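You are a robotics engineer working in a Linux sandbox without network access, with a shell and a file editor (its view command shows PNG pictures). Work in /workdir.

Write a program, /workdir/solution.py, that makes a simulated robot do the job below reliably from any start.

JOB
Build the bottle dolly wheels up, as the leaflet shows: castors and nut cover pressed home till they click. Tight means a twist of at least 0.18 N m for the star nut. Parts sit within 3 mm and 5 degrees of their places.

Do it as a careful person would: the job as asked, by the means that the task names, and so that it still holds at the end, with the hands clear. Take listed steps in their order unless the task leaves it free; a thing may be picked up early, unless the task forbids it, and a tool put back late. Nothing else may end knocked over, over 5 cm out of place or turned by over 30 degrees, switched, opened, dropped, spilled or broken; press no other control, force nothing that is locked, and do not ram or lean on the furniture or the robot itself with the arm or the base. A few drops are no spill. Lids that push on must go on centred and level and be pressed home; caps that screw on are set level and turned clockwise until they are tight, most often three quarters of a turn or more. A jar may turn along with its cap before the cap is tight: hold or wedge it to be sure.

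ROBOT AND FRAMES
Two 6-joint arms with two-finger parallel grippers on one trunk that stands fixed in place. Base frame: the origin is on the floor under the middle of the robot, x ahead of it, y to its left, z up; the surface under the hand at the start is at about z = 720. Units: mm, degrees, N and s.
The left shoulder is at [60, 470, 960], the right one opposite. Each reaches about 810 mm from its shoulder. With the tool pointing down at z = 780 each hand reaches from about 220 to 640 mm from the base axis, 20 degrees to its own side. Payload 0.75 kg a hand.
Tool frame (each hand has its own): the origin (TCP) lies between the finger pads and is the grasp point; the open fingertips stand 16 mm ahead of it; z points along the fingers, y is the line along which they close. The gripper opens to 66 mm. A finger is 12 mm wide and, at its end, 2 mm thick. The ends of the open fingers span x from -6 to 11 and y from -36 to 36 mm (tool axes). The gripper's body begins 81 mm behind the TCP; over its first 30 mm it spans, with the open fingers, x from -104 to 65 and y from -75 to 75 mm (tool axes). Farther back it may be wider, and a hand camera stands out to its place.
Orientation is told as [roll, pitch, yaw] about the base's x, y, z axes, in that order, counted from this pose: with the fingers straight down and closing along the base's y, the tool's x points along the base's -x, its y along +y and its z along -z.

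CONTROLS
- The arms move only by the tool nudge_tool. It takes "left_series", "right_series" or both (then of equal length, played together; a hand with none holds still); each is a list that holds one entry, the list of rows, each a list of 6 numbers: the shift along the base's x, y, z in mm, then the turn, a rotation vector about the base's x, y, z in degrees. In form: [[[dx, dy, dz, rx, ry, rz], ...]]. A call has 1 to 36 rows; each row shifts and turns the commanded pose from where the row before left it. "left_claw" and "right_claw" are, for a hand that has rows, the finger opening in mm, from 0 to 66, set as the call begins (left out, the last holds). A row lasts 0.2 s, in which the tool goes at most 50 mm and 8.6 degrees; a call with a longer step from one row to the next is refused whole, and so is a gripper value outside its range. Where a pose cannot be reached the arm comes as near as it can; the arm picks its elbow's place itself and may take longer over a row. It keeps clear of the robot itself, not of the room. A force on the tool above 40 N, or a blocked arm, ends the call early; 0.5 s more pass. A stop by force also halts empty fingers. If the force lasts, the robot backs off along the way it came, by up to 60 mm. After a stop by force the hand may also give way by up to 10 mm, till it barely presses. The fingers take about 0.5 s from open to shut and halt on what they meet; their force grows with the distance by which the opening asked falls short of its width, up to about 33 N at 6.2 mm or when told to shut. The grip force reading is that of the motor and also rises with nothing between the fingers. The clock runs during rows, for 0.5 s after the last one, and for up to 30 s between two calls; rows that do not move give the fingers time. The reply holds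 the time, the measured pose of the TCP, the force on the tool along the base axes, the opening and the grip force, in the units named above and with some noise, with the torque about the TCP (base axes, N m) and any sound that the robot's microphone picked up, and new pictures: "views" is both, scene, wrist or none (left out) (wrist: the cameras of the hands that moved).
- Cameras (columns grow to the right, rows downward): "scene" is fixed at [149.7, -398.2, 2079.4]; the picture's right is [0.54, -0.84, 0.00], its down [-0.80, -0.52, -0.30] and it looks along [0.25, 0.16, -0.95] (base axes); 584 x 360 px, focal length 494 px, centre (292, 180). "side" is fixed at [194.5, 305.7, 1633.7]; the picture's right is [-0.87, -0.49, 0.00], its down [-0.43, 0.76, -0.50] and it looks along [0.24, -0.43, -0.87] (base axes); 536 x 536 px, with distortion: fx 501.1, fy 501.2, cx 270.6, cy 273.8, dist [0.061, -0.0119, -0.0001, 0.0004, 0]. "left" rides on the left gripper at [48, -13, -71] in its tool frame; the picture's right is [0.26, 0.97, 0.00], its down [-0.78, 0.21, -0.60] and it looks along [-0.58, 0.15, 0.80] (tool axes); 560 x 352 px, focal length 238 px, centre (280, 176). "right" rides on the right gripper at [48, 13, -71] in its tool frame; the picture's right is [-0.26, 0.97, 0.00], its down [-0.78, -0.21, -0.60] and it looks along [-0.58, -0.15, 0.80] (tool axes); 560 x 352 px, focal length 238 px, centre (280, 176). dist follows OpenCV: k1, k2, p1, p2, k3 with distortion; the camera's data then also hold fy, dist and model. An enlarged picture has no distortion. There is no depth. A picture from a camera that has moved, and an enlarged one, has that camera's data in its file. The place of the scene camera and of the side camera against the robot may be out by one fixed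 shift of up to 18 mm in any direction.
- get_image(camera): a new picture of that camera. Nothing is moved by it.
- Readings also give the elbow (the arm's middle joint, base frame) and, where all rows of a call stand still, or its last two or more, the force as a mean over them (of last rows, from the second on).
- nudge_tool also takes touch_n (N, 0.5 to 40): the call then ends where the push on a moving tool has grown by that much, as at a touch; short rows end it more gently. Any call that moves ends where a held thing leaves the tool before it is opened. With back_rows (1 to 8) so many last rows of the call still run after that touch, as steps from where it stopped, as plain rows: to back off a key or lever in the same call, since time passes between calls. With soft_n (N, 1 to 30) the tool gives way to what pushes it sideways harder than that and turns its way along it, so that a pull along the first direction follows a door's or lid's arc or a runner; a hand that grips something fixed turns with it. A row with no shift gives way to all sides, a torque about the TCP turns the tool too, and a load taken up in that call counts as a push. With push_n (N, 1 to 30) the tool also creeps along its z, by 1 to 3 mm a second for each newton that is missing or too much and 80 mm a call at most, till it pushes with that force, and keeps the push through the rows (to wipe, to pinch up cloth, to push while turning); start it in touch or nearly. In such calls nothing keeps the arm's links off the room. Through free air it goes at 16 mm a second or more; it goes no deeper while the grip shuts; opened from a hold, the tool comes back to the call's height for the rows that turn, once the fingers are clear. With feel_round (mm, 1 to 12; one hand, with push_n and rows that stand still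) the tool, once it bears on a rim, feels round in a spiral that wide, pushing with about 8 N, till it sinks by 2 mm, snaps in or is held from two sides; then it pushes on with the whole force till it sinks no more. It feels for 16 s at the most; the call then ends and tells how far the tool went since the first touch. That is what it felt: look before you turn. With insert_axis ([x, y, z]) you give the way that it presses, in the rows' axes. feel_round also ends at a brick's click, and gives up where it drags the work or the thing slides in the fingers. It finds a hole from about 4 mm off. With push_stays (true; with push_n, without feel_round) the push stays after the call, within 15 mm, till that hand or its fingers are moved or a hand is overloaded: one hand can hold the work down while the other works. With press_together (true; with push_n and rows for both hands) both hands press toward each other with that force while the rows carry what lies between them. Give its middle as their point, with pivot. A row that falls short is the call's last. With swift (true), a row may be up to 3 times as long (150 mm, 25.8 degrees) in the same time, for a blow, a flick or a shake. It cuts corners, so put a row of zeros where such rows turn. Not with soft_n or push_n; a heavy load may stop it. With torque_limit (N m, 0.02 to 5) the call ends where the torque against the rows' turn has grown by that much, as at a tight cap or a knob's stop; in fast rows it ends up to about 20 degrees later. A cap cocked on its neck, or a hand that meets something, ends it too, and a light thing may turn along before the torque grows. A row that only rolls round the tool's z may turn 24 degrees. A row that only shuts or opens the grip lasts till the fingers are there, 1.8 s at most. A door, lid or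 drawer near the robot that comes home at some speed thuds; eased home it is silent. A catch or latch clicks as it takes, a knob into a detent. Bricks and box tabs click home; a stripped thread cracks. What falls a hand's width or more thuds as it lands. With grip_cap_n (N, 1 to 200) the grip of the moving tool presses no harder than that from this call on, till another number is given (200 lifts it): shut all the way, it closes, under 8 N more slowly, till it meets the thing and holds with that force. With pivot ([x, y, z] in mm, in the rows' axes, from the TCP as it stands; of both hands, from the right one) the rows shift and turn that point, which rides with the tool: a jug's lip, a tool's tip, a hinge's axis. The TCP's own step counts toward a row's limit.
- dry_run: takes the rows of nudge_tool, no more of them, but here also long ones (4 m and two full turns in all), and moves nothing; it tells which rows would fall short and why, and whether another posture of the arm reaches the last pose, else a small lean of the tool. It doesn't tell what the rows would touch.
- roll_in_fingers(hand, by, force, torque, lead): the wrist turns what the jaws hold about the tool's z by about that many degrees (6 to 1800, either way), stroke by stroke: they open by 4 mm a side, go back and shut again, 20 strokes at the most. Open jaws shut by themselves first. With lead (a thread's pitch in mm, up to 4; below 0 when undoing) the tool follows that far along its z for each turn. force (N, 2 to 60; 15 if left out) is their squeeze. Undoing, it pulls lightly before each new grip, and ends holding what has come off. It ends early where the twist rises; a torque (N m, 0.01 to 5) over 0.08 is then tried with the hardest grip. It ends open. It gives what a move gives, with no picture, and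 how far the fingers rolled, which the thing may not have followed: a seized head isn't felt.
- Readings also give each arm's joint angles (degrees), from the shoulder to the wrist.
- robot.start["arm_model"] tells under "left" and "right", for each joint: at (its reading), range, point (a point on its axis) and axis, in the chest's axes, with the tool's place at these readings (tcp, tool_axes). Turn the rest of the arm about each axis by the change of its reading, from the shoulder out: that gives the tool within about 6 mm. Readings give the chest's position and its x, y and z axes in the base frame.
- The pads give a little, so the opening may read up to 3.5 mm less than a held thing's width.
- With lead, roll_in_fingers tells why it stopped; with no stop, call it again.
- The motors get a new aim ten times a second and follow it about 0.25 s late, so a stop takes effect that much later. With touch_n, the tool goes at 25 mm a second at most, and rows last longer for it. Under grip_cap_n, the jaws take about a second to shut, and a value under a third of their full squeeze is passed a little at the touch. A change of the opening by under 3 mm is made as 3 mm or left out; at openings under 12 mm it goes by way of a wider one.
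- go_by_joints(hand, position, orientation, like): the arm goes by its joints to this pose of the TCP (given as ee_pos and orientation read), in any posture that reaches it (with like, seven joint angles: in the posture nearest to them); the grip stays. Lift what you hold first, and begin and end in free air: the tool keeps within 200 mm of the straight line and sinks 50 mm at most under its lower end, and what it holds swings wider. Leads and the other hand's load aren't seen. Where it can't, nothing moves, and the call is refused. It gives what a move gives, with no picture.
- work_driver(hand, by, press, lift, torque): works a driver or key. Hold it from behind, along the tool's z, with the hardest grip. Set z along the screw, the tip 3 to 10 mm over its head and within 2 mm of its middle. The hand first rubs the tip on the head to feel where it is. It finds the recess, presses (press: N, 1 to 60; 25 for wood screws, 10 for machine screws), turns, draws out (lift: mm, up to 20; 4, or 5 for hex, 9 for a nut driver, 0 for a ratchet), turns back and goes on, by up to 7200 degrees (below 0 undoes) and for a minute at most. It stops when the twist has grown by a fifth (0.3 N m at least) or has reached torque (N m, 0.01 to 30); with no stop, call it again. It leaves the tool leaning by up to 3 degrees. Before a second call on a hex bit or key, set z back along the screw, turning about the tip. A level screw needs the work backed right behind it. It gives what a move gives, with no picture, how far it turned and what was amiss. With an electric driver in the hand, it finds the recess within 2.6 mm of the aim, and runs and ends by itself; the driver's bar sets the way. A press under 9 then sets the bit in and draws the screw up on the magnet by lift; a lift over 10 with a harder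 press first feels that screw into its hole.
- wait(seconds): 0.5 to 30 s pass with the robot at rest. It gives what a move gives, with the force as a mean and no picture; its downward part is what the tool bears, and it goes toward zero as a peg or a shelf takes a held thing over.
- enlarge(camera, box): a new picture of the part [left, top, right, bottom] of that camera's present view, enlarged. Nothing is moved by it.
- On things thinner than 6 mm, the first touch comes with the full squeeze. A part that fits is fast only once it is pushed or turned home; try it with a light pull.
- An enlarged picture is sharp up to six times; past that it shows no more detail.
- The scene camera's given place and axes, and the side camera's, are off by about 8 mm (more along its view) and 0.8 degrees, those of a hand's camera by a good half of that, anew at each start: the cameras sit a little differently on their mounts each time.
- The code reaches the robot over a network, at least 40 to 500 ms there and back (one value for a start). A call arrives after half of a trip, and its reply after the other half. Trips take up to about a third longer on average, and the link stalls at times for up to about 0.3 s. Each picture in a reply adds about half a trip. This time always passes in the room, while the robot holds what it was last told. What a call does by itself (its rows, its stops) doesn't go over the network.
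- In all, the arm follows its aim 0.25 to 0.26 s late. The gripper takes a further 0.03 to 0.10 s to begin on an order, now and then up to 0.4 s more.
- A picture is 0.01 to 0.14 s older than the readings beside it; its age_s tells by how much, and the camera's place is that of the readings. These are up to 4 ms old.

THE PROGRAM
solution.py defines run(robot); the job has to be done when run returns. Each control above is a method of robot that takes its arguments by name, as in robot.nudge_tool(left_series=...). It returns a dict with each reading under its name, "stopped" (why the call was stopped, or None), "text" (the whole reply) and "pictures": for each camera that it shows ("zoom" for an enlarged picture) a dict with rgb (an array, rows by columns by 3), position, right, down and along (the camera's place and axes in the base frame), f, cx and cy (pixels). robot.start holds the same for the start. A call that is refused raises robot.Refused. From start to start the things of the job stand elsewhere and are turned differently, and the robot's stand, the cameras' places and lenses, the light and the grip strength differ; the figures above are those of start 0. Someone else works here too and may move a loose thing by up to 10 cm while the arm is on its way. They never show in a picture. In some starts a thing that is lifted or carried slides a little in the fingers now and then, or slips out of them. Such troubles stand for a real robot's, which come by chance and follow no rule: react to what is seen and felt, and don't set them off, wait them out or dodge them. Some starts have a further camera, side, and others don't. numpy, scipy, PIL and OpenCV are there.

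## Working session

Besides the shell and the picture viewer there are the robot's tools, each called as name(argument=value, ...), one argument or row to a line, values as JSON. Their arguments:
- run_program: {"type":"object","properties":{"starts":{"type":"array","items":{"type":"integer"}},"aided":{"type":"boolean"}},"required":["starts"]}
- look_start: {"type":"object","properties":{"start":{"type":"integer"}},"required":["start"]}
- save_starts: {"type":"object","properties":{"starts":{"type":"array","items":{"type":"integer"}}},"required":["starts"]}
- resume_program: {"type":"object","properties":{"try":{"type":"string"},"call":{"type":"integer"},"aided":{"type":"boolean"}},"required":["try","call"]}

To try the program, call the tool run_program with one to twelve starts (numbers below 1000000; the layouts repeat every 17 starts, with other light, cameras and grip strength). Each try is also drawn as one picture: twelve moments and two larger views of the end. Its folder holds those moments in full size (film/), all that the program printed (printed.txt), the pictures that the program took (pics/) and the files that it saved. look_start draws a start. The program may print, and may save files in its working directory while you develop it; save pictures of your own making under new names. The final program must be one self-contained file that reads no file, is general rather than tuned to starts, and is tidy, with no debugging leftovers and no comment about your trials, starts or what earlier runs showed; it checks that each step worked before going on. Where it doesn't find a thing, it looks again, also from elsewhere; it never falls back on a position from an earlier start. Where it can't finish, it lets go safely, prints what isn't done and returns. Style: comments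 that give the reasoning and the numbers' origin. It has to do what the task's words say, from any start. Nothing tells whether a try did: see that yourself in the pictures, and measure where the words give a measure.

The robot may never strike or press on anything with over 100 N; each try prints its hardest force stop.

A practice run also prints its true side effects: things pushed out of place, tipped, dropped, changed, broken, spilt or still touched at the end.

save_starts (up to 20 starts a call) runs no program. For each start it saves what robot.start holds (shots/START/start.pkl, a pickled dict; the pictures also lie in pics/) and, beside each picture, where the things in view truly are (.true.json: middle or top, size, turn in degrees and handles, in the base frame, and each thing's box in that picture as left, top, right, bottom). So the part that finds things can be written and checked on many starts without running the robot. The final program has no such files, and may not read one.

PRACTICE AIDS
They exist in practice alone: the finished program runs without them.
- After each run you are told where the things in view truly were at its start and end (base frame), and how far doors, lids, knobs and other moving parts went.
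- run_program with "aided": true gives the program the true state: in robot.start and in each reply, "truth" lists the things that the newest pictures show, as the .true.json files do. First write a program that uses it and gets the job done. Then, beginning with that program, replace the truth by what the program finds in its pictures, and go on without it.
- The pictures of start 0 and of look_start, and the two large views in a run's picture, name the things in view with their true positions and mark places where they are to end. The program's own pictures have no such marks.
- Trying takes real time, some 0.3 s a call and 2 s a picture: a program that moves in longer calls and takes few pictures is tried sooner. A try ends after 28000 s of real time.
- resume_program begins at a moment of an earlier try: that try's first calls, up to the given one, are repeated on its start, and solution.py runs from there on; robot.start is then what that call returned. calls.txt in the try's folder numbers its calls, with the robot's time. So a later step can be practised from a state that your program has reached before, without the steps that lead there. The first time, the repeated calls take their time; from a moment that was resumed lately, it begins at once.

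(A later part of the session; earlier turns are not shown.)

```bash
cd /workdir; cat src/e_hand.py src/f_bench.py
```

```text
# ---------------------------------------------------------------------------------------------
# The arms. Link lengths and joint ranges are those of robot.start["arm_model"].
# ---------------------------------------------------------------------------------------------

SHOULDERS = {'left': np.array([60.0, 470.0, 960.0]), 'right': np.array([60.0, -470.0, 960.0])}
UPPER_ARM, FOREARM_LENGTH, HAND_LENGTH = np.array([60.0, 0.0, 300.0]), 300.0, 199.7
# The ranges less a margin, which also keeps the elbow and the wrist from standing straight.
LOWEST, HIGHEST = np.array([-120, -45, 26, -150, 14, -171]), np.array([120, 67, 150, 150, 120, 171])
# How far each joint trails its aim because of friction, as measured in free air.
PLAY = np.array([0.22, 0.6, 0.45, 0.14, 0.12, 0.3])
STIFFNESS = np.array([60, 265, 227, 10, 37, 10])  # N m per radian


class Setback(Exception):
    """A step did not work; it may be worth another attempt."""


class Lost(Setback):
    """A thing has left the fingers, or is not to be seen near its last place."""

    def __init__(self, thing):
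        super().__init__(f'lost track of the {thing.kind.name}')
        self.thing = thing


def forearm(side, q):
    """The forearm's pose, with its origin at the wrist."""
    upper = rz(q[..., 0]) @ ry(q[..., 1])
    lower = upper @ ry(q[..., 2])
    return pose(SHOULDERS[side] + upper @ UPPER_ARM + lower[..., 2] * FOREARM_LENGTH, lower)


def forward(side, q):
    wrist = pose(axes=rz(q[..., 3]) @ ry(q[..., 4]) @ rz(q[..., 5]))
    return forearm(side, q) @ wrist @ pose([0, 0, HAND_LENGTH])


def inverse(side, t):
    """The joint angles, elbow up and wrist bent down, for tool poses. Where a pose is too far,
    the elbow comes out straight, which is outside its range."""
    w = t[..., :3, 3] - t[..., :3, 2] * HAND_LENGTH - SHOULDERS[side]
    upper, kink = np.linalg.norm(UPPER_ARM), np.arctan2(UPPER_ARM[0], UPPER_ARM[2])
    cosine = (np.sum(w * w, -1) - upper ** 2 - FOREARM_LENGTH ** 2) / (2 * upper * FOREARM_LENGTH)
    bend = np.arccos(np.clip(cosine, -1, 1))
    pitch = (np.arctan2(np.hypot(w[..., 0], w[..., 1]), w[..., 2])
             - np.arctan2(FOREARM_LENGTH * np.sin(bend), upper + FOREARM_LENGTH * np.cos(bend)))
    a, b, c = heading(w), np.degrees(pitch - kink), np.degrees(bend + kink)
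    m = np.swapaxes(rz(a) @ ry(b + c), -1, -2) @ t[..., :3, :3]
    return np.stack([a, b, c, heading(m[..., 2]), np.degrees(np.arccos(np.clip(m[..., 2, 2], -1, 1))),
                     heading(m[..., 2, :] * [-1, 1, 1])], -1)


def sag(q):
    """How far its own weight bends the shoulder and the elbow, as measured in free air."""
    upper, lower = np.sin(np.radians([q[1] + 11, q[1] + q[2]]))
    return np.array([0, 0.9 * upper + 0.42 * lower, 0.47 * lower, 0, 0, 0])


def bend(side, q, force):
    """How far beyond a posture the joints must aim for the tool to push with a force there."""
    levers = (forward(side, q + 0.01 * np.eye(6)) - forward(side, q))[:, :3, 3] / np.radians(0.01)
    return np.degrees(levers @ force / 1000 / STIFFNESS)


def strain(q):
    """A cost for postures near the ends of the joints' ranges; infinite beyond them."""
    room = np.minimum(q - LOWEST, HIGHEST - q) / [10, 8, 16, 30, 20, 12]
    return np.where((room > 0).all(-1), np.sum(np.clip(1 - room, 0, 1) ** 2, -1), np.inf)


class Hand:
    """One arm. q is what its joints read; the true angles are q + offsets, and base is a
    shift that makes it agree with the other arm. aim is the posture that its motors were last
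    given, from which the next rows are counted."""

    def __init__(self, robot, side):
        self.robot, self.side = robot, side
        self.offsets, self.base = np.zeros(6), np.zeros(3)
        # The thing in the fingers, its pose in the tool's frame, its width between them, and the
        # sort of grip.
        self.load, self.hold, self.girth, self.grips = None, None, 0.0, None
        self.take(robot.start)
        self.aim, self.opening = self.q - sag(self.q), self.width
        self.lens = robot.start['pictures'][side]
        self.given_mount = inv(forward(side, self.q)) @ camera_pose(self.lens)
        self.mount = self.given_mount

    def take(self, reply):
        """Takes over the readings of a reply."""
        axes = Rotation.from_euler('xyz', reply[self.side + '_orientation'], degrees=True).as_matrix()
        self.read(pose(reply[self.side + '_ee_pos'], axes @ DOWN_AXES))
        self.width = reply[self.side + '_grip_width']
        self.force = np.array(reply[self.side + '_wrist_force'])
        self.moment = np.array(reply[self.side + '_moment'])
        self.stopped, self.text = reply.get('stopped'), reply.get('text', '')

    def read(self, tool):
        self.q = inverse(self.side, tool)
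        if self.load:
            self.load.pose = self.tool @ self.hold

    @property
    def tool(self):
        return self.tool_at(self.q)

    def tool_at(self, q):
        return shifted(forward(self.side, q + self.offsets), self.base)

    def joints(self, tool):
        return inverse(self.side, shifted(tool, -self.base)) - self.offsets

    def strain(self, tool):
        q = self.joints(tool)
        return np.where(q[..., 2] + self.offsets[2] > 22, strain(q), np.inf)

    def play(self, aims, rest=0, opening=None, **options):
        """Sends the motors through these aims, then holds still for some rows. Returns whether
        all rows ran."""
        poses = forward(self.side, np.array([self.aim, *aims]))
        rows = [np.round(offset(b, a, np.zeros(3)), 4).tolist() for a, b in zip(poses, poses[1:])]
        rows += [[0.0] * 6] * rest
        if opening is not None:
            self.opening = options[self.side + '_claw'] = float(np.clip(opening, 0, 66))
        for first in range(0, len(rows), 36):
            self.take(self.robot.nudge_tool(**{self.side + '_series': [rows[first:first + 36]]}, **options))
            if self.stopped:
                self.aim = self.q - sag(self.q)
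                return False
        self.aim = np.array([self.aim, *aims])[-1]
        return True

    def in_rows(self, aims, pace):
        """These aims with as many more between them as keep the rows within pace mm, and within
        the 8.6 degrees that a row may turn."""
        rows = [self.aim]
        for aim in aims:
            last = rows[-1]
            for count in itertools.count(1):
                part = np.linspace(last, aim, count + 1)
                poses = forward(self.side, part)
                turns = Rotation.from_matrix(poses[1:, :3, :3] @ np.swapaxes(poses[:-1, :3, :3], 1, 2))
                if (np.linalg.norm(np.diff(poses[:, :3, 3], axis=0), axis=1).max() <= pace
                        and np.degrees(turns.magnitude().max()) <= min(8.4, 2 + pace / 3)):
                    break
            rows += list(part[1:])
        return rows[1:]

    def follow(self, path, pace=45.0, rest=0, opening=None):
        """Goes through these postures in free air, aiming off by each joint's sag and play."""
        aims, last, lead = [], self.q, np.clip((self.aim + sag(self.q) - self.q) / PLAY, -1, 1)
        for q in path:
            lead = np.clip(lead + (q - last) / 0.15, -1, 1)
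            aims.append(q - sag(q) + lead * PLAY)
            last = q
        self.check(self.play(self.in_rows(aims, pace), rest, opening))
        # In free air the true aim is within the play of the reading; this keeps the count honest.
        self.aim = np.clip(self.aim, *(self.q - sag(self.q) + side * 1.3 * PLAY for side in (-1, 1)))

    def check(self, completed):
        if self.load and self.width < self.girth - 6:
            thing, self.load = self.load, None
            raise Lost(thing)
        if not completed:
            raise Setback(f'the {self.side} hand was stopped: {self.stopped}')

    def straight(self, tool, step=25.0):
        """The postures along a straight line from here to a pose."""
        change = offset(tool, self.tool, np.zeros(3))
        count = int(max(np.linalg.norm(change[:3]) / step, np.linalg.norm(change[3:]) / 7)) + 1
        return [self.joints(moved(self.tool, change * k / count, np.zeros(3))) for k in range(1, count + 1)]

    def shift(self, *steps, pace=8.0, rest=1, **options):
        """Shifts the aim without turning it. Against something, each mm gives about a newton."""
        poses, at = [], forward(self.side, self.aim)
        for step in steps:
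            count = int(np.linalg.norm(step) / pace) + 1
            poses += [shifted(at, np.multiply(step, k / count)) for k in range(1, count + 1)]
            at = poses[-1]
        return self.play(inverse(self.side, np.array(poses)), rest, **options)

    def relax(self):
        """Aims at where the hand is, so that it neither pushes nor jumps when it lets go."""
        self.play(self.in_rows([self.q - sag(self.q)], 8.0), 1)

    def press(self, tool, *forces):
        """Pushes with each force in turn, at a pose where something holds the tool back. Aiming
        the tool deeper would also tilt it, as the shoulder gives more than the wrist; so each
        joint aims ahead by its own share."""
        q = self.joints(tool)
        aims = [q - sag(q) + bend(self.side, q, force) for force in forces]
        return self.play(self.in_rows(aims, 6.0), 2)

    def axes_of_approach(self, tool, way):
        """Sideways, outward from the shoulder, and way itself, bent a little if that spares
        the elbow from dragging."""
        outward = unit(forearm(self.side, self.joints(tool))[:3, 3] - SHOULDERS[self.side])
        if abs(way @ outward) < 0.1:
            way = unit(way - outward * (way @ outward))
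        return np.array([unit(np.cross(outward, way)), unit(outward - way * (way @ outward)), way])

    def run_up(self, aim, axes):
        """Backs off and comes up to an aim. The swerve leaves the waist and the elbow free of
        tension, and the straight part takes up the shoulder's play."""
        stops = [shifted(aim, np.dot([swerve, swerve, -back], axes))
                 for back, swerve in ((22, -5), (22, -5), (16, 1.5), (12, 1.5), (8, 0), (4, 0), (0, 0))]
        first, *others = inverse(self.side, np.array(stops))
        self.check(self.play([*self.in_rows([first], 25.0), *others]))

    def line_up(self, tool, way, distance, point=(0, 0, 0), within=0.5):
        """Gets ready to move a point of the tool into this pose, along way, from a distance.
        Returns the step that then remains.

        Friction lets the hand stop some mm off, and swallows small corrections or even reverses
        them. But the same run-up gives the same miss; so the hand repeats its run-up, aiming off
        by the last miss."""
        axes = self.axes_of_approach(tool, way)
        start = shifted(tool, -axes[2] * distance)
        goal = self.joints(start)
        lead = np.clip((goal - self.joints(shifted(start, -8 * axes[2]))) / PLAY, -1, 1) * PLAY
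        aim, gain = forward(self.side, goal - sag(goal) + lead), 1.0
        for attempt in range(8):
            self.run_up(aim, axes)
            miss = offset(start, self.tool, point)
            if attempt < 2 and np.linalg.norm(miss[3:]) > 0.9:  # turns go in steps of over half a degree
                aim = moved(aim, miss, point)
            elif np.all(np.abs(axes[:2] @ miss[:3]) < np.array([1, 1.8]) * within * (1 + attempt / 6)):
                break
            else:  # run-ups scatter by 0.4 mm, so later misses count for less
                aim, gain = shifted(aim, gain * miss[:3]), max(0.4, 0.6 * gain)
        return axes[2] * (axes[2] @ offset(tool, self.tool, point)[:3])

    def grip(self, opening, **options):
        self.play([], 1, opening, **options)

    def fingers(self, tool=None, opening=None):
        tool, opening = self.tool if tool is None else tool, self.width if opening is None else opening
        return [(finger, tool @ pose([0, side * opening / 2, 0])) for finger, side in zip(FINGERS, (1, -1))]

    def body(self, q):
        return [(PALM, self.tool_at(q)), (FOREARM, shifted(forearm(self.side, q + self.offsets), self.base))]

    def picture(self, points):
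        """A picture from this hand's camera, enlarged about these points. Its data tell the
        present pose."""
        data = enlarged(self.robot, self.side, self.lens, self.tool @ self.mount, points)
        self.read(camera_pose(data) @ inv(self.given_mount))
        return Picture(data, self.tool @ self.mount, self.fingers())


def enlarged(robot, name, lens, camera, points):
    """The part of a camera's view that holds these points. Enlarged pictures are free of
    distortion and stay sharp up to six times."""
    size, v = np.array(lens['rgb'].shape[1::-1], float), place(inv(camera), points)
    pixels = np.clip(v[:, :2] / np.maximum(v[:, 2:], 5) * lens['f'] + [lens['cx'], lens['cy']], 0, size)
    half = size / 2 * np.clip(np.max(np.ptp(pixels, axis=0) / size), 1 / 6, 1)
    middle = np.clip((pixels.min(0) + pixels.max(0)) / 2, half, size - half)
    reply = robot.enlarge(camera=name, box=np.r_[middle - half, middle + half].round(1).tolist())
    return reply['pictures']['zoom']


# ---------------------------------------------------------------------------------------------
# The bench: what is known to be where, and moving the hands among it.
# ---------------------------------------------------------------------------------------------

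PARKED = {'left': np.array([40.0, -25, 115, 0, 80, 0]), 'right': np.array([-40.0, -25, 115, 0, 80, 0])}
ROOM = 20.0  # kept free in travel, where the hand lags and cuts corners


class Thing:
    def __init__(self, kind, where):
        self.kind, self.shape, self.pose = kind, kind.shape, where

    @property
    def centre(self):
        return place(self.pose, self.shape.centre)

    @property
    def tilt(self):
        return angle_between(self.pose[:3, 2], UP)

    def surround(self, reach):
        """Points that span the thing and this much round it."""
        corners = box((-reach, reach), (-reach, reach), (0,))
        return (place(self.pose, self.shape.hull)[:, None] + corners).reshape(-1, 3)


def travel_time(a, b):
    """Roughly, in seconds: the wrist turns by 42 degrees a second, the big joints by 25."""
    return np.max(np.abs(a - b) / [25, 25, 30, 42, 42, 42], -1)


class Bench:
    def __init__(self, robot):
        self.robot = robot
        self.left, self.right = Hand(robot, 'left'), Hand(robot, 'right')
        self.things = []
        self.wall = None
        # Until the parts are known, the hands keep above the tallest: a castor in its block.
        self.floor = TABLE + 78

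    def other(self, hand):
        return self.left if hand is self.right else self.right

    def all(self, kind):
        return [thing for thing in self.things if thing.kind is kind]

    def obstacles(self, hand, ignore=()):
        other = self.other(hand)
        fixed = [(ROBOT_DECK, pose())] + ([] if self.wall is None else [(WALL, self.wall)])
        return ([(t.shape, t.pose) for t in self.things if t is not hand.load and t not in ignore]
                + fixed + other.fingers() + other.body(other.q))

    def gap(self, parts, obstacles, limit=ROOM):
        """The least distance of these (shape, pose) pairs from the table and the obstacles."""
        points = np.vstack([place(where, shape.skin) for shape, where in parts])
        limit = min(limit, points[:, 2].min() - self.floor)
        for shape, where in obstacles:
            if any(np.linalg.norm(place(at, part.centre) - place(where, shape.centre))
                   < part.radius + shape.radius + limit for part, at in parts):
                limit = shape.distance(place(inv(where), points), limit)
        return limit

    def room(self, hand, q, opening=None, ignore=(), loaded=True):
        tool = hand.tool_at(q)
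        parts = hand.fingers(tool, opening) + hand.body(q)
        if loaded and hand.load:
            parts.append((hand.load.shape, tool @ hand.hold))
        return self.gap(parts, self.obstacles(hand, ignore))

    def passes(self, hand, stops, opening):
        """Whether the way through these postures has full room, except near its tight ends."""
        path = np.vstack([np.linspace(a, b, int(travel_time(a, b) * 10) + 2)[1:] for a, b in zip(stops, stops[1:])])
        tips = hand.tool_at(path)[:, :3, 3]
        needed = np.full(len(path), ROOM - 0.1)
        for end in (stops[0], stops[-1]):
            away = np.linalg.norm(tips - hand.tool_at(end)[:3, 3], axis=1)
            needed = np.minimum(needed, self.room(hand, end, opening) - 2 + 0.2 * away)
        return all(self.room(hand, q, opening) >= least for q, least in zip(path, needed))

    def detours(self, hand, goal):
        def raised(q, height):
            tool = hand.tool_at(q)
            inward = unit((SHOULDERS[hand.side] - tool[:3, 3]) * [1, 1, 0])
            ways = [shifted(tool, height * (UP + share * inward)) for share in (0, 0.3, 0.7)]
            return [hand.joints(way) for way in ways if np.isfinite(hand.strain(way))][:1]

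        yield []
        for height in (30, 70, 130, 200):
            up, down = raised(hand.q, height), raised(goal, height)
            yield from (up, down, up + down)
        yield raised(hand.q, 100) + [PARKED[hand.side]] + raised(goal, 100)

    def go(self, hand, goal, rest=0, opening=None):
        """Takes a hand to a posture by the shortest way that is free."""
        widest = max(hand.width, opening or 0)
        for stops in self.detours(hand, goal):
            if self.passes(hand, [hand.q, *stops, goal], widest):
                return hand.follow([*stops, goal], rest=rest, opening=opening)
        raise Setback(f'the {hand.side} hand has no free way')

    def park(self, *hands):
        for hand in hands:
            if travel_time(hand.q, PARKED[hand.side]) > 0.2:
                self.go(hand, PARKED[hand.side])
```

```bash
cd /workdir; cat src/g_look.py src/h_calibrate.py
```

```text
# ---------------------------------------------------------------------------------------------
# Looking for things: first with the scene camera, then closely with a hand's.
# ---------------------------------------------------------------------------------------------

# The tool's turns that are tried for a look. What lies ahead on the tool's axis shows between the
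# fingertips.
VIEW_AXES = np.array([rz(yaw) @ ry(lean) @ rx(roll) @ DOWN_AXES for yaw in range(-180, 180, 15)
                      for lean in range(-48, 37, 12) for roll in range(-30, 31, 15)])
# Doubts about a pose, along and about the base's axes: of a thing that may lie anyhow, and of one
# that stands flat.
LOOSE, STANDING = np.array([10, 10, 6, 10, 10, 15.0]), np.array([10, 10, 3, 1, 1, 15.0])
# Squares (x, y, reach) that cover the table as far as the hands can get.
FIELD = [(x, y, 135) for y in (-530, -260, 10, 280) for x in (340, 610)]
LEAST_SEEN = 0.25  # the share of a thing's edges that must be in view


def convincing(sighting):
    """Right fits bear out some 75 % of the edges, wrong ones 55 % at the most."""
    return sighting.edges + sighting.colour / 4 > 0.78 and sighting.colour > 0.3 and sighting.seen > LEAST_SEEN


class Lookout(Bench):
    def __init__(self, robot):
        super().__init__(robot)
        self.scene = camera_pose(robot.start['pictures']['scene'])

    def overhead(self, points):
        """A picture from the scene camera, enlarged about these points."""
        data = enlarged(self.robot, 'scene', self.robot.start['pictures']['scene'], self.scene, points)
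        hands = [part for hand in (self.left, self.right) for part in hand.body(hand.q) + hand.fingers()]
        return Picture(data, self.scene, hands + [(ROBOT_DECK, pose())])

    def in_the_way(self, picture, centre, radius, subject=None):
        """The known things that may hide some of a ball from the camera, and the other hand."""
        eye = picture.pose[:3, 3]
        farther = max(self.left, self.right, key=lambda hand: np.linalg.norm((hand.tool @ hand.mount)[:3, 3] - eye))
        return [(shape, where) for shape, where in [(t.shape, t.pose) for t in self.things if t is not subject]
                + farther.fingers() + farther.body(farther.q)
                if np.linalg.norm(np.cross(place(where, shape.centre) - centre, unit(eye - centre))) < shape.radius + radius]

    def vacant(self, shape, where, subject=None):
        """Whether a shape could be there, without being in a known thing."""
        core = place(where, thinned(shape.skin, 200))
        return all(np.mean(t.shape.depth(place(inv(t.pose), core)) > -2) < 0.15
                   for t in self.things if t is not subject and t.kind not in (TRAY, RACK)
                   and np.linalg.norm(t.centre - place(where, shape.centre)) < t.shape.radius + shape.radius)

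    def examine(self, picture, shape, guesses, spread, subject=None, capture=4.0, free=False):
        """The best fit from some guessed poses; with free, of those clear of all other things."""
        best = Sighting(pose())
        for where in guesses:
            view = picture.behind(self.in_the_way(picture, place(where, shape.centre), shape.radius, subject))
            sighting = fit(view, shape, where, spread, capture=capture)
            if (sighting.score > best.score and sighting.seen > LEAST_SEEN
                    and (not free or self.vacant(shape, sighting.pose, subject))):
                best = sighting
        return best

    def doubt(self, picture, kind, stances):
        """The scene camera is too far off to tell a thing's height, or a slight tilt."""
        loose = kind is CASTOR or any(s[2, 2] < 0.99 for s in stances)
        distant = [1, 1, 0.1, 1, 1, 1] if loose else [1, 1, 0.1, 0.05, 0.05, 1]
        return (LOOSE if loose else STANDING) * (distant if picture.pose is self.scene else 1)

    def identify(self, picture, thing, reach, stances):
        """Searches round a thing's place for it, in all these stances."""
        shape, spread, guesses = thing.shape, self.doubt(picture, thing.kind, stances), []
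        for _, where in sweep(picture, shape, stances, thing.centre, reach, 3)[:200]:
            apart = (offset(where, guess, shape.centre) for guess in guesses)
            if (len(guesses) < 8 and all(np.linalg.norm(a / [6, 6, 6, 20, 20, 20]) > 1 for a in apart)
                    and self.vacant(shape, where, thing)):
                guesses.append(where)
        best = self.examine(picture, shape, guesses, spread, thing, free=True)
        for _ in range(3 * (spread[3] > 1)):  # a fair fit may lie beside a good one
            if 0.48 < best.edges < 0.74:
                guesses = [moved(best.pose, np.r_[0, 0, 0, turn], shape.centre)
                           for turn in np.vstack([np.eye(3), -np.eye(3)]) * 14]
                best = max(best, self.examine(picture, shape, guesses, spread, thing, free=True),
                           key=lambda s: s.score)
        return best

    def spot(self, eye, kind, stances, square, wanted):
        """Up to so many new things of a kind in a square (x, y, reach), in pictures from an eye.
        A wide picture only proposes places; a close picture of each decides."""
        centre, reach = np.array([*square[:2], TABLE + 20]), square[2]
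        around = reach + kind.shape.radius
        picture = eye(centre + box((-around, around), (-around, around), (0,)))
        found, tried = [], []
        few = stances if len(stances) < 200 else stances[:24] + stances[24::5]
        for score, where in sweep(picture, kind.shape, few, centre, reach, wanted + 3):
            thing = Thing(kind, where)
            if score < 0.4 or len(found) == wanted or len(tried) == wanted + 3:
                break
            if (thing.centre[0] > 205 and all(np.linalg.norm(thing.centre - t) > 25 for t in tried)
                    and self.vacant(kind.shape, where)):
                tried.append(thing.centre)
                sighting = self.identify(eye(thing.surround(30)), thing, 25, stances)
                if convincing(sighting):
                    thing.pose = sighting.pose
                    found.append(thing)
                    self.things.append(thing)
        return found

    def locate(self, hand, thing, thorough=False):
        """Corrects a thing's pose from where the hand is, and returns whether it was found. It
        is expected at its last place, but someone may have moved it by up to 10 cm."""
        kind, picture = thing.kind, hand.picture(thing.surround(15))
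        spread = LOOSE if thing.tilt > 5 or kind is CASTOR else STANDING
        best = self.examine(picture, thing.shape, [thing.pose], spread, thing)
        for reach in (20, 110):
            if convincing(best) and not (thorough and reach == 20):
                break
            picture = picture if reach == 20 else hand.picture(thing.surround(reach))
            stances = kind.usual + kind.rare * (thorough and reach == 20)
            best = max(best, self.identify(picture, thing, reach, stances), key=lambda s: s.score)
        if convincing(best):
            thing.pose = kind.nearest_twin(best.pose, thing.pose)
        return convincing(best)

    def locate_neighbours(self, hand, thing):
        """Corrects the poses of what the fingers have to miss when they go for a thing."""
        picture = hand.picture(thing.surround(70))
        for other in self.things:
            if other is not thing and other.shape.distance(place(inv(other.pose), [thing.centre]), 70) < 70:
                tray = other.kind in (TRAY, RACK)
                view = picture.behind(self.in_the_way(picture, other.centre, other.shape.radius, other))
                sighting = fit(view, other.shape, other.pose, (3, 3, 1, 0.2, 0.2, 1) if tray else (3,) * 6)
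                if convincing(sighting) or tray and sighting.edges > 0.5 and sighting.seen > 0.15:
                    other.pose = sighting.pose

    def inspect(self, hand, thing, thorough=False):
        """Goes to look at a thing, if need be from two sides, and returns whether it was found."""
        first = None
        for _ in range(2):
            self.view(hand, thing.centre, 60 + 0.7 * thing.shape.radius, first)
            if self.locate(hand, thing, thorough):
                self.locate_neighbours(hand, thing)
                return True
            first = hand.q
        return False

    def nearer_hand(self, point):
        return self.left if point[1] > 0 else self.right

    def search(self, kind, wanted, likely):
        """Looks for things of a kind till so many are known: in the likely squares and then all
        over the table, with the scene camera and then with the hands' cameras."""
        everywhere = sorted(FIELD, key=lambda square: np.hypot(*np.subtract(square[:2], likely[0][:2])))
        for by_hand, squares, stances in ((False, likely, kind.usual), (True, likely, kind.usual + kind.rare),
                                          (False, everywhere, kind.usual + kind.rare),
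                                          (True, everywhere, kind.usual + kind.rare)):
            for square in squares:
                missing = wanted - len(self.all(kind))
                if missing <= 0:
                    return
                hand = self.nearer_hand(square)
                if by_hand:
                    self.park(self.other(hand))
                    try:
                        self.view(hand, np.array([*square[:2], TABLE]), 220)
                    except Setback:
                        continue
                else:
                    self.park(self.left, self.right)
                self.spot(hand.picture if by_hand else self.overhead, kind, stances, square, missing)
        if len(self.all(kind)) < wanted:
            raise Setback(f'a {kind.name} is nowhere in sight')

    def viewpoints(self, hand, point, back):
        """Postures for a look at a point from about back mm ahead of the fingers, the best first:
        steep, unstrained, near at hand, and with nothing in the line of sight."""
        backs = np.repeat([back, 1.5 * back, 2.2 * back], len(VIEW_AXES))
        axes = np.tile(VIEW_AXES, (3, 1, 1))
        tools = pose(point - backs[:, None] * axes[:, :, 2], axes)
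        postures, eyes = hand.joints(tools), (tools @ hand.mount)[:, :3, 3]
        costs = (hand.strain(tools) + (angle_between(eyes - point, UP) / 25) ** 2
                 + 0.4 * travel_time(postures, hand.q) + 3 * (backs / back - 1))
        for k in np.argsort(costs)[:min(300, np.isfinite(costs).sum())]:
            if self.room(hand, postures[k], 66) >= ROOM:
                yield postures[k]

    def view(self, hand, point, back, unlike=None):
        """Takes a hand where it sees a point, from another side than from the posture unlike."""
        for q in self.viewpoints(hand, point, back):
            if unlike is None or angle_between(*((hand.tool_at(p) @ hand.mount)[:3, 3] - point for p in (q, unlike))) > 20:
                return self.go(hand, q, 2, None if hand.load else 66)
        raise Setback(f'the {hand.side} hand cannot get a view')


# ---------------------------------------------------------------------------------------------
# Calibration. The joints read up to 4 degrees wrong, each by a constant amount, and the cameras
# sit a few mm off. Both follow from looking at the hub from several postures.
# ---------------------------------------------------------------------------------------------

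class Calibration:
    """Unknown are six joint offsets, the camera's shift and turn on its mount, and the hub's
    x, y, z and yaw."""

    DOUBT = np.array([2.5] * 6 + [5] * 3 + [0.5] * 3 + [200, 200, 2.5, 60])
    NOISE = np.repeat([0.3, 0.1], 3)  # what this model leaves unexplained in a sighting

    def __init__(self, hand, hub):
        self.hand = hand
        self.prior = np.r_[np.zeros(12), hub[:2, 3], TABLE, heading(hub[:3, 0])]
        self.guess, self.covariance = self.prior, np.diag(self.DOUBT ** 2)
        self.reads, self.seen, self.weights, self.misfit = [], [], [], 0.0

    @property
    def hub(self):
        return pose(self.guess[12:15], rz(self.guess[15]))

    def mount(self, guess):
        return self.hand.given_mount @ pose(guess[6:9], rot(guess[9:12]))

    def misses(self, guess, reads, seen):
        hubs = forward(self.hand.side, reads + guess[:6]) @ self.mount(guess) @ seen
        return np.c_[(hubs[:, :3, :3] - np.eye(3)) @ HUB.shape.centre + hubs[:, :3, 3] - guess[12:15],
                     rotvec(hubs[:, :3, :3] @ rz(-guess[15]))]

    def add(self, picture, sighting):
        self.reads.append(self.hand.q)
        self.seen.append(inv(picture.pose) @ HUB.nearest_twin(sighting.pose, self.hub))
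        covariance = np.linalg.inv(sighting.information) + np.diag(self.NOISE ** 2)
        self.weights.append(np.linalg.cholesky(np.linalg.inv(covariance)).T)
        reads, seen, weights = np.array(self.reads), np.array(self.seen), np.array(self.weights)
        result = least_squares(lambda guess: np.r_[(weights @ self.misses(guess, reads, seen)[..., None]).ravel(),
                                                   (guess - self.prior) / self.DOUBT], self.guess)
        self.guess, self.covariance = result.x, np.linalg.inv(result.jac.T @ result.jac)
        self.misfit = np.sqrt(np.mean(result.fun ** 2))
        self.hand.offsets, self.hand.mount = self.guess[:6].copy(), self.mount(self.guess)

    def telling_postures(self):
        """Postures that look at the hub, in the order of how much they would tell for their time."""
        axes = np.tile(VIEW_AXES, (3, 1, 1))
        backs = np.repeat([105, 150, 210], len(VIEW_AXES))
        tools = pose(place(self.hub, HUB.shape.centre) - backs[:, None] * axes[:, :, 2], axes)
        # The first looks keep higher, as the hand may yet be 40 mm lower than it reads.
        lowest = TABLE + (150 if len(self.reads) < 3 else 118)
        tools = tools[(self.hand.strain(tools) < 0.5) & (tools[:, 2, 3] > lowest)]
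        reads, seen = self.hand.joints(tools), inv(tools @ self.hand.mount) @ self.hub
        slopes = np.stack([self.misses(self.guess + 0.01 * step, reads, seen) for step in np.eye(16)], -1)
        slopes = (slopes - self.misses(self.guess, reads, seen)[..., None]) / 0.01 / (2 * self.NOISE[:, None])
        gain = np.linalg.slogdet(np.eye(6) + slopes @ self.covariance @ np.swapaxes(slopes, 1, 2))[1]
        slant = angle_between((tools @ self.hand.mount)[:, :3, 3] - self.hub[:3, 3], UP)
        cost = 0.25 * travel_time(reads, self.hand.q) + (np.maximum(slant - 25, 0) / 15) ** 2 + 2 * strain(reads)
        return reads[np.argsort(cost - gain)]


class Surveyor(Lookout):
    def spot_hub(self):
        """The hub's pose as the scene camera sees it, with the hands out of its way."""
        self.park(self.left, self.right)
        squares = [(*hub.centre[:2], 20) for hub in self.all(HUB)] + [(430, -40, 240), (430, -40, 400)]
        self.things = [thing for thing in self.things if thing.kind is not HUB]
        for square in squares:
            for hub in self.spot(self.overhead, HUB, HUB.usual, square, 1):
                return hub.pose
        raise Setback('the hub is not in sight')

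    def sight_hub(self, hand, calibration):
        hub, = self.all(HUB)
        hub.pose = calibration.hub
        for reach, slack in ((20, 0), (45, 28), (150, 42))[len(calibration.reads) < 3:]:
            picture = hand.picture(hub.surround(reach))
            guesses = [found for height in range(-slack, slack + 1, 14) for found in sweep(
                picture, HUB.shape, [shifted(s, height * UP) for s in HUB.usual], hub.centre, reach, 1)[:2]]
            guesses = [where for _, where in sorted(guesses, key=lambda found: -found[0])[:3]]
            sighting = self.examine(picture, HUB.shape, guesses, (30, 30, 30, 8, 8, 8), hub, 6)
            if convincing(sighting):
                return calibration.add(picture, sighting)

    def calibrate(self, hand):
        """Calibrates a hand, and makes it agree with the scene camera about the hub. The first
        hand then sets the scene camera's place, and the scene camera that of the second."""
        before = self.spot_hub()
        if self.wall is None:
            self.wall = pose([before[0, 3] + 150, -250, TABLE])
        hand.offsets, hand.base, hand.mount = np.zeros(6), np.zeros(3), hand.given_mount
        calibration, visited = Calibration(hand, before), []
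        while len(calibration.reads) < 9 and len(visited) < 14 and calibration.misfit < 4:
            fresh = (q for q in calibration.telling_postures()[:400] if all(travel_time(q, v) > 0.3 for v in visited))
            goal = next((q for q in fresh if self.room(hand, q, 66) >= ROOM), None)
            if goal is None:
                break
            visited.append(goal)
            self.go(hand, goal, 3, 66)
            self.sight_hub(hand, calibration)
        after = HUB.nearest_twin(self.spot_hub(), calibration.hub)
        if np.linalg.norm(after[:2, 3] - before[:2, 3]) > 3:
            raise Setback('the hub was moved while the hand looked at it')
        if len(calibration.reads) < 6 or calibration.misfit > 2.5:
            raise Setback(f'the looks of the {hand.side} hand at the hub do not agree')
        twist = wrap(heading(after[:3, 0]) - heading(calibration.hub[:3, 0]))
        hand.offsets[0] += twist
        hand.base = UP * (TABLE - calibration.hub[2, 3])
        seen = shifted(turned(calibration.hub, twist * UP, SHOULDERS[hand.side]), hand.base)
        if hand is self.right:
            self.scene = shifted(self.scene, seen[:3, 3] - after[:3, 3])
            self.all(HUB)[0].pose = seen
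        else:
            hand.base += (after[:3, 3] - seen[:3, 3]) * [1, 1, 0]
```

```bash
cd /workdir; cat src/i_handle.py src/j_dolly.py
```

```text
# ---------------------------------------------------------------------------------------------
# Picking up and putting down.
# ---------------------------------------------------------------------------------------------

class Grips:
    """Ways to hold a part: the tool's poses in the part's frame and what each costs, with the
    part's width between the fingers and their opening on the way there."""

    def __init__(self, girth, opening, choices):
        self.girth, self.opening = girth, opening
        self.tools, self.costs = (np.array(column) for column in zip(*choices))


def from_above(point, turn, lean=0, roll=0):
    """With lean below 0 the fingers point away from the camera's side."""
    return pose(point, rz(turn) @ ry(lean) @ rx(roll) @ DOWN_AXES)


def by_the_middle(height, turns, leans):
    return [(from_above((0, 0, height + abs(lean) / 12), turn, lean), (lean / 15) ** 2)
            for turn in turns for lean in leans]


# The fingertips stand 16 mm ahead of the tool's point; the heights leave them about 2 mm clear.
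BY_STUD = Grips(13, 40, by_the_middle(45, range(0, 360, 15), range(-40, 41, 8)))
BY_BOSS = Grips(37.4, 56, by_the_middle(22, range(0, 360, 15), (-10, -5, 0, 5, 10)))
BY_HOLLOWS = Grips(38, 60, by_the_middle(20, range(0, 360, 60), (0,)))
BY_RIM = Grips(28, 48, by_the_middle(18, range(0, 360, 15), (0,)))
BY_SIDES = Grips(30, 44, [(from_above((x, 0, 23), 180, lean), (lean / 20) ** 2 + (x + 5) / 30)
                          for x in (-5, 7, 20) for lean in range(-30, 11, 5)])
BY_WAIST = Grips(30, 44, [(from_above((0, 0, 23), turn, lean), (lean / 20) ** 2)
                          for turn in (0, 180) for lean in range(-30, 31, 10)])
# Leaning across an arm holds it by its edges, which will do for carrying it.
ANYHOW = Grips(30, 48, [(from_above((x, 0, 23 + 0.3 * abs(roll)), turn, lean, roll),
                         (lean / 25) ** 2 + (roll / 10) ** 2 + abs(x) / 25)
                        for x in (-25, 0, 25) for turn in (0, 180) for lean in range(-40, 41, 10)
                        for roll in range(-30, 31, 6)])
BY_EARS = Grips(27.8, 48, [(from_above((4, 0, 43), turn, lean), (lean / 15) ** 2)
                           for turn in (0, 180) for lean in range(-40, 41, 5)])


def backed(tool, distance):
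    return tool @ pose([0, 0, -distance])


class Handler(Surveyor):
    def clear_at(self, hand, tool, openings, ignore=(), extra=()):
        """The room for the gripper at a pose and on its way in."""
        obstacles = self.obstacles(hand, ignore) + list(extra)
        return min(self.gap(hand.fingers(backed(tool, back), opening) + hand.body(hand.joints(backed(tool, back))),
                            obstacles, 6) for back, opening in itertools.product((0, 15, 35), openings))

    def choose(self, hand, thing, grips, targets=None):
        """The best of these grips on a thing, and the best of the targets (poses for the thing)
        with it, as (cost, tool in the thing's frame, target); None if there is none."""
        tools = thing.pose @ grips.tools
        costs = (grips.costs + hand.strain(tools) + hand.strain(backed(tools, 55))
                 + 0.1 * travel_time(hand.joints(tools), hand.q) + (angle_between(tools[:, :3, 2], -UP) / 45) ** 4)
        if targets is not None:
            ends = np.array(targets)[None] @ grips.tools[:, None]
            later = (hand.strain(ends) + hand.strain(shifted(ends, 50 * UP))
                     + 0.1 * travel_time(hand.joints(ends), hand.joints(tools)[:, None]))
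            costs = costs + later.min(1)
        best = None
        for k in np.argsort(costs)[:min(150, np.isfinite(costs).sum())]:
            if best and costs[k] > best[0]:
                break
            room = min(self.clear_at(hand, tools[k], [grips.opening]),
                       self.clear_at(hand, tools[k], [grips.girth], [thing]))
            target = None
            if room > 1 and targets is not None:
                usable = np.argsort(later[k])[:min(6, np.isfinite(later[k]).sum())]
                target = next((targets[j] for j in usable
                               if self.clear_at(hand, ends[k, j], [grips.girth + 12], [thing]) > 1), None)
                room = -1 if target is None else room
            cost = costs[k] + (4 - min(room, 4)) ** 2 / 3
            if room > 1 and (best is None or cost < best[0]):
                best = cost, grips.tools[k], target
        return best

    def reach_for(self, hand, thing, grips, grip):
        """Brings the open fingers round a thing, after a last look at it from just before."""
        skin = place(inv(grip), thing.shape.skin)
        mouth = 20 - skin[(np.abs(skin[:, :2]) < [14, 40]).all(1), 2].min()
        self.go(hand, hand.joints(backed(thing.pose @ grip, max(55, mouth + 10))), 2, grips.opening)
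        before = thing.pose
        if not self.locate(hand, thing):
            raise Lost(thing)
        if np.linalg.norm(offset(thing.pose, before, grip[:3, 3]) / [8, 8, 8, 8, 8, 8]) > 1:
            raise Setback(f'the {thing.kind.name} was not where it had been')
        tool = thing.pose @ grip
        hand.check(hand.shift(hand.line_up(tool, tool[:3, 2], mouth, within=1.0)))
        miss = tool[:3, 3] - hand.tool[:3, 3]
        if np.linalg.norm(miss) > 6:
            hand.shift(-tool[:3, 2] * mouth)
            raise Setback(f'the fingers did not get round the {thing.kind.name}')
        if miss @ tool[:3, 2] > 1:
            hand.check(hand.shift(tool[:3, 2] * (miss @ tool[:3, 2])))

    def close_on(self, hand, thing, grips, grip):
        """The pads draw the part into their middle and square it to them."""
        hold = inv(hand.tool) @ thing.pose
        hand.grip(0)
        if not -5 < hand.width - grips.girth < 6:
            hand.grip(grips.opening)
            hand.shift(-hand.tool[:3, 2] * 40)
            raise Setback(f'the fingers did not get hold of the {thing.kind.name}')
        hold = moved(hold, offset(inv(grip), hold, grip[:3, 3]) * [0, 1, 0, 1, 0, 1], grip[:3, 3])
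        hand.load, hand.hold, hand.girth, hand.grips = thing, hold, hand.width, grips

    def measure_hold(self, hand):
        """Finds how the load sits in the fingers, which shift it as they close and may let it slide."""
        thing, picture = hand.load, hand.picture(hand.load.surround(6))
        steps = [np.zeros(6)]
        for wider in (False, True):
            if wider:
                steps = np.vstack([np.eye(6), -np.eye(6)])[[0, 2, 4, 6, 8, 10]] * [7, 7, 7, 12, 12, 12]
            guesses = [hand.tool @ moved(hand.hold, step, place(inv(hand.hold), (0, 0, 0))) for step in steps]
            sighting = self.examine(picture, thing.shape, guesses, (3, 3, 3, 4, 4, 4), thing, 4)
            if convincing(sighting):
                thing.pose = sighting.pose
                hand.hold = inv(hand.tool) @ thing.pose
                return True
        return False

    def grasp(self, hand, things, grips, targets=None):
        """Looks at whichever of the things is the easiest to take to one of the targets, and
        shuts the fingers on it. Returns that target; None if no grip will do."""
        for thing in things[:1] if len(things) == 1 else self.by_ease(hand, things, grips, targets):
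            if not self.inspect(hand, thing):
                raise Lost(thing)
            choice = self.choose(hand, thing, grips, targets)
            if choice:
                self.reach_for(hand, thing, grips, choice[1])
                self.close_on(hand, thing, grips, choice[1])
                return thing.pose if targets is None else choice[2]
        return None

    def by_ease(self, hand, things, grips, targets):
        choices = [(self.choose(hand, thing, grips, targets), thing) for thing in things]
        return [thing for _, thing in sorted((c for c in choices if c[0]), key=lambda c: c[0][0])]

    def lift(self, hand, height=40):
        hand.follow(hand.straight(shifted(hand.tool, height * UP), 8), pace=10, rest=1)
        self.measure_hold(hand)

    def let_go(self, hand, back=45):
        hand.relax()
        opening, hand.load = hand.girth + 16, None
        hand.grip(opening)
        hand.follow(hand.straight(backed(hand.tool, back), 10), pace=15, rest=1)

    def put_down(self, hand, target):
        """Sets the load on the table or a tray."""
        self.go(hand, hand.joints(shifted(target, 30 * UP) @ inv(hand.hold)))
        hand.check(hand.shift(hand.line_up(shifted(target, -3 * UP) @ inv(hand.hold), -UP, 9, within=2.0), pace=3))
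        thing = hand.load
        self.let_go(hand)
        thing.pose = pose([*thing.pose[:2, 3], target[2, 3]], target[:3, :3])


# ---------------------------------------------------------------------------------------------
# The dolly as far as it is built: where it stands, and bringing parts to their seats on it.
# ---------------------------------------------------------------------------------------------

class Seat:
    """A place for a part: its pose on the member that bears it, the point of the part that has to
    find the way in, and how high above the seat the part first touches."""

    def __init__(self, kind, bearer, at, point, mouth):
        self.kind, self.bearer, self.at, self.point, self.mouth = kind, bearer, at, np.array(point), mouth
        self.part = None


class Builder(Handler):
    def __init__(self, robot):
        super().__init__(robot)
        self.hub = Thing(HUB, pose())
        self.members = [self.hub]  # with poses in the dolly's frame

    @property
    def dolly(self):
        return next(thing for thing in self.things if thing.kind.name in ('hub', 'dolly'))

    def mounted(self, kind):
        return [member for member in self.members if member.kind is kind]

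    def target(self, seat, like=None):
        """A seat's pose; for a part that may be turned anyhow, with the turn of like."""
        where = self.dolly.pose @ seat.bearer.pose @ seat.at
        return where if like is None or seat.kind.repeats == 1 else nearest_turn(where, like, 0)

    def rebuild(self):
        dolly = self.dolly
        dolly.kind = assembly([(member.kind, member.pose) for member in self.members])
        dolly.shape = dolly.kind.shape

    def misfit(self, thing, seat):
        """The shift and turn by which a part is off a seat."""
        return offset(thing.pose, self.target(seat, thing.pose), seat.point)

    def engaged(self, thing, seat):
        off = self.misfit(thing, seat)
        return np.linalg.norm(off[:2]) < 4 and -4 < off[2] < seat.mouth - 4.2 and np.linalg.norm(off[3:5]) < 15

    def seated(self, thing, seat):
        """The task allows 3 mm and 5 degrees; some of that is left for the error of the look."""
        off = offset(thing.pose, self.target(seat, thing.pose), thing.shape.centre)
        return np.linalg.norm(off[:3]) < 2.4 and np.linalg.norm(off[3:]) < 4

    def refit(self, hand, member):
        """Fits one member by itself, as each has some play. Returns whether it was seen."""
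        dolly = self.dolly
        alone = Thing(member.kind, dolly.pose @ member.pose)
        picture = hand.picture(alone.surround(8))
        others = [(m.shape, dolly.pose @ m.pose) for m in self.members if m is not member]
        view = picture.behind(others + self.in_the_way(picture, alone.centre, member.shape.radius, dolly))
        sighting = fit(view, member.shape, alone.pose, (2, 2, 1, 0.5, 0.5, 2), capture=3)
        if convincing(sighting):
            member.pose = inv(dolly.pose) @ sighting.pose
        return convincing(sighting)

    def best_spot(self):
        """Where to build: the right hand must reach the middle upright, to press and turn there;
        the dolly must be free to turn; and the nearer to the left hand the better."""
        hub = self.dolly.pose[:3, 3]
        spots = box(np.arange(250, 620, 5), np.arange(-220, 150, 5), (TABLE,))
        # The table's edge is not seen, but it is no farther off than the trays' near corners.
        edge = min(place(t.pose, t.shape.hull)[:, 0].min() for t in self.all(TRAY) + self.all(RACK))
        room = np.min([cKDTree(place(t.pose, t.shape.skin)[:, :2]).query(spots[:, :2])[0]
                       for t in self.things if t not in (self.dolly, self.left.load, self.right.load)], 0) - DOLLY_RADIUS
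        right, left = (np.linalg.norm((spots - SHOULDERS[side])[:, :2], axis=1) for side in ('right', 'left'))
        front = max(edge - 10, 235) + ARM_RADIUS + SOCKET_X
        shortfalls = [30 - room, right - 555, front - spots[:, 0], spots[:, 0] - max(hub[0], front) - 10]
        return spots[np.argmin(left + sum(np.maximum(s, 0) ** 2 for s in shortfalls) / 4)]

    def slide(self, hand, goal):
        """With the fingers on the dolly, slides and turns it on the table. They bear down a little,
        so as not to lift an arm off its peg."""
        dolly = self.dolly
        start, grip = dolly.pose, inv(dolly.pose) @ hand.tool
        change = offset(goal, start, np.zeros(3)) * [1, 1, 0, 0, 0, 1]
        count = int(max(np.linalg.norm(change[:3]) / 10, abs(change[5]) / 5)) + 1
        hand.follow([hand.joints(shifted(moved(start, change * k / count, np.zeros(3)), -2 * UP) @ grip)
                     for k in range(1, count + 1)], pace=12, rest=1)
        dolly.pose = moved(start, offset(hand.tool @ inv(grip), start, np.zeros(3)) * [1, 1, 0, 0, 0, 1], np.zeros(3))

    def vantages(self, hand, seat, tool):
        """Postures near a tool pose from which the camera sees a seat past the load."""
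        bearer = self.dolly.pose @ seat.bearer.pose
        marks = place(bearer, thinned(seat.bearer.shape.points, 150))
        weights = 1 / (30 + np.linalg.norm(marks - place(self.target(seat), seat.point), axis=1))
        options = []
        for radius, angle, height in itertools.product((35, 60, 85), range(0, 360, 30), (0, 30)):
            there = shifted(tool, rz(angle) @ [radius, 0, height])
            if np.isfinite(hand.strain(there)):
                view = View(hand.lens, there @ hand.mount, hand.fingers(there) + [(hand.load.shape, there @ hand.hold)])
                seen = np.average(view.shows(marks), weights=weights)
                options.append(((radius + height) / 400 - seen + 0.2 * hand.strain(there), hand.joints(there)))
        return (q for _, q in sorted(options, key=lambda option: option[0]) if self.room(hand, q) > 8)

    def take_aim(self, hand, seat, target):
        """Looks at the seat and at the load from close by. Returns the seat's pose, with the turn
        of target where the part may be turned anyhow."""
        over = shifted(target, (seat.mouth + 30) * UP) @ inv(hand.hold)
        for q in itertools.islice(self.vantages(hand, seat, over), 0, 9, 4):
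            self.go(hand, q, 2)
            held, found = self.measure_hold(hand), self.locate(hand, self.dolly)
            if held and found:
                self.refit(hand, seat.bearer)
                return self.target(seat, target)
            if not found and not self.inspect(hand, self.dolly):
                raise Lost(self.dolly)
        raise Setback(f'the {seat.kind.name} and its seat were not both seen')

    def enter(self, hand, seat, target, aside):
        """Lowers the load a little way into its seat, and returns whether it went in. A hand that
        is held up slides away from its shoulder as its aim sinks on; so it starts 1 mm short.
        The load may also tip in the fingers, so a look has to tell how far it has got."""
        outward = unit((target[:3, 3] - SHOULDERS[hand.side]) * [1, 1, 0])
        bias = (aside[0] - 1) * outward + aside[1] * np.cross(UP, outward)
        mouth = shifted(target, seat.mouth * UP + bias) @ inv(hand.hold)
        self.go(hand, hand.joints(shifted(mouth, 25 * UP)))
        for step in (hand.line_up(mouth, -UP, 3, place(hand.hold, seat.point)) - 7.5 * UP, -3 * UP):
            hand.check(hand.shift(step, pace=2.5))
            self.measure_hold(hand)
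            if self.engaged(hand.load, seat):
                return True
            if self.misfit(hand.load, seat)[2] > seat.mouth - 2.4:
                break
        self.lift(hand, 20)
        return False

    def insert(self, hand, seat, target):
        """Puts the load on its seat, as far as it goes without force."""
        for aside in ((0, 0), (0, 0), (-1, 1), (-1, -1), (1.2, 0), (0, 1.8), (0, -1.8)):
            if self.engaged(hand.load, seat):
                break
            target = self.take_aim(hand, seat, target)
            self.enter(hand, seat, target, aside)
        if not self.engaged(hand.load, seat):
            raise Setback(f'the {seat.kind.name} would not go onto its seat')
        hand.check(hand.shift(-UP * (self.misfit(hand.load, seat)[2] + 2), pace=4))

    def confirm(self, hand, thing, seat):
        """Checks by a look that a part that was let go sits on its seat, and counts it in."""
        thing.pose = self.target(seat, thing.pose)
        for fresh_view in (False, True):
            if fresh_view:
                self.view(hand, thing.centre, 110, hand.q)
            if self.locate(hand, self.dolly) and self.locate(hand, thing):
                self.refit(hand, seat.bearer)
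                if self.seated(thing, seat):
                    self.things.remove(thing)
                    self.members.append(Thing(thing.kind, inv(self.dolly.pose) @ thing.pose))
                    seat.part = self.members[-1]
                    return self.rebuild()
        raise Lost(thing)
```

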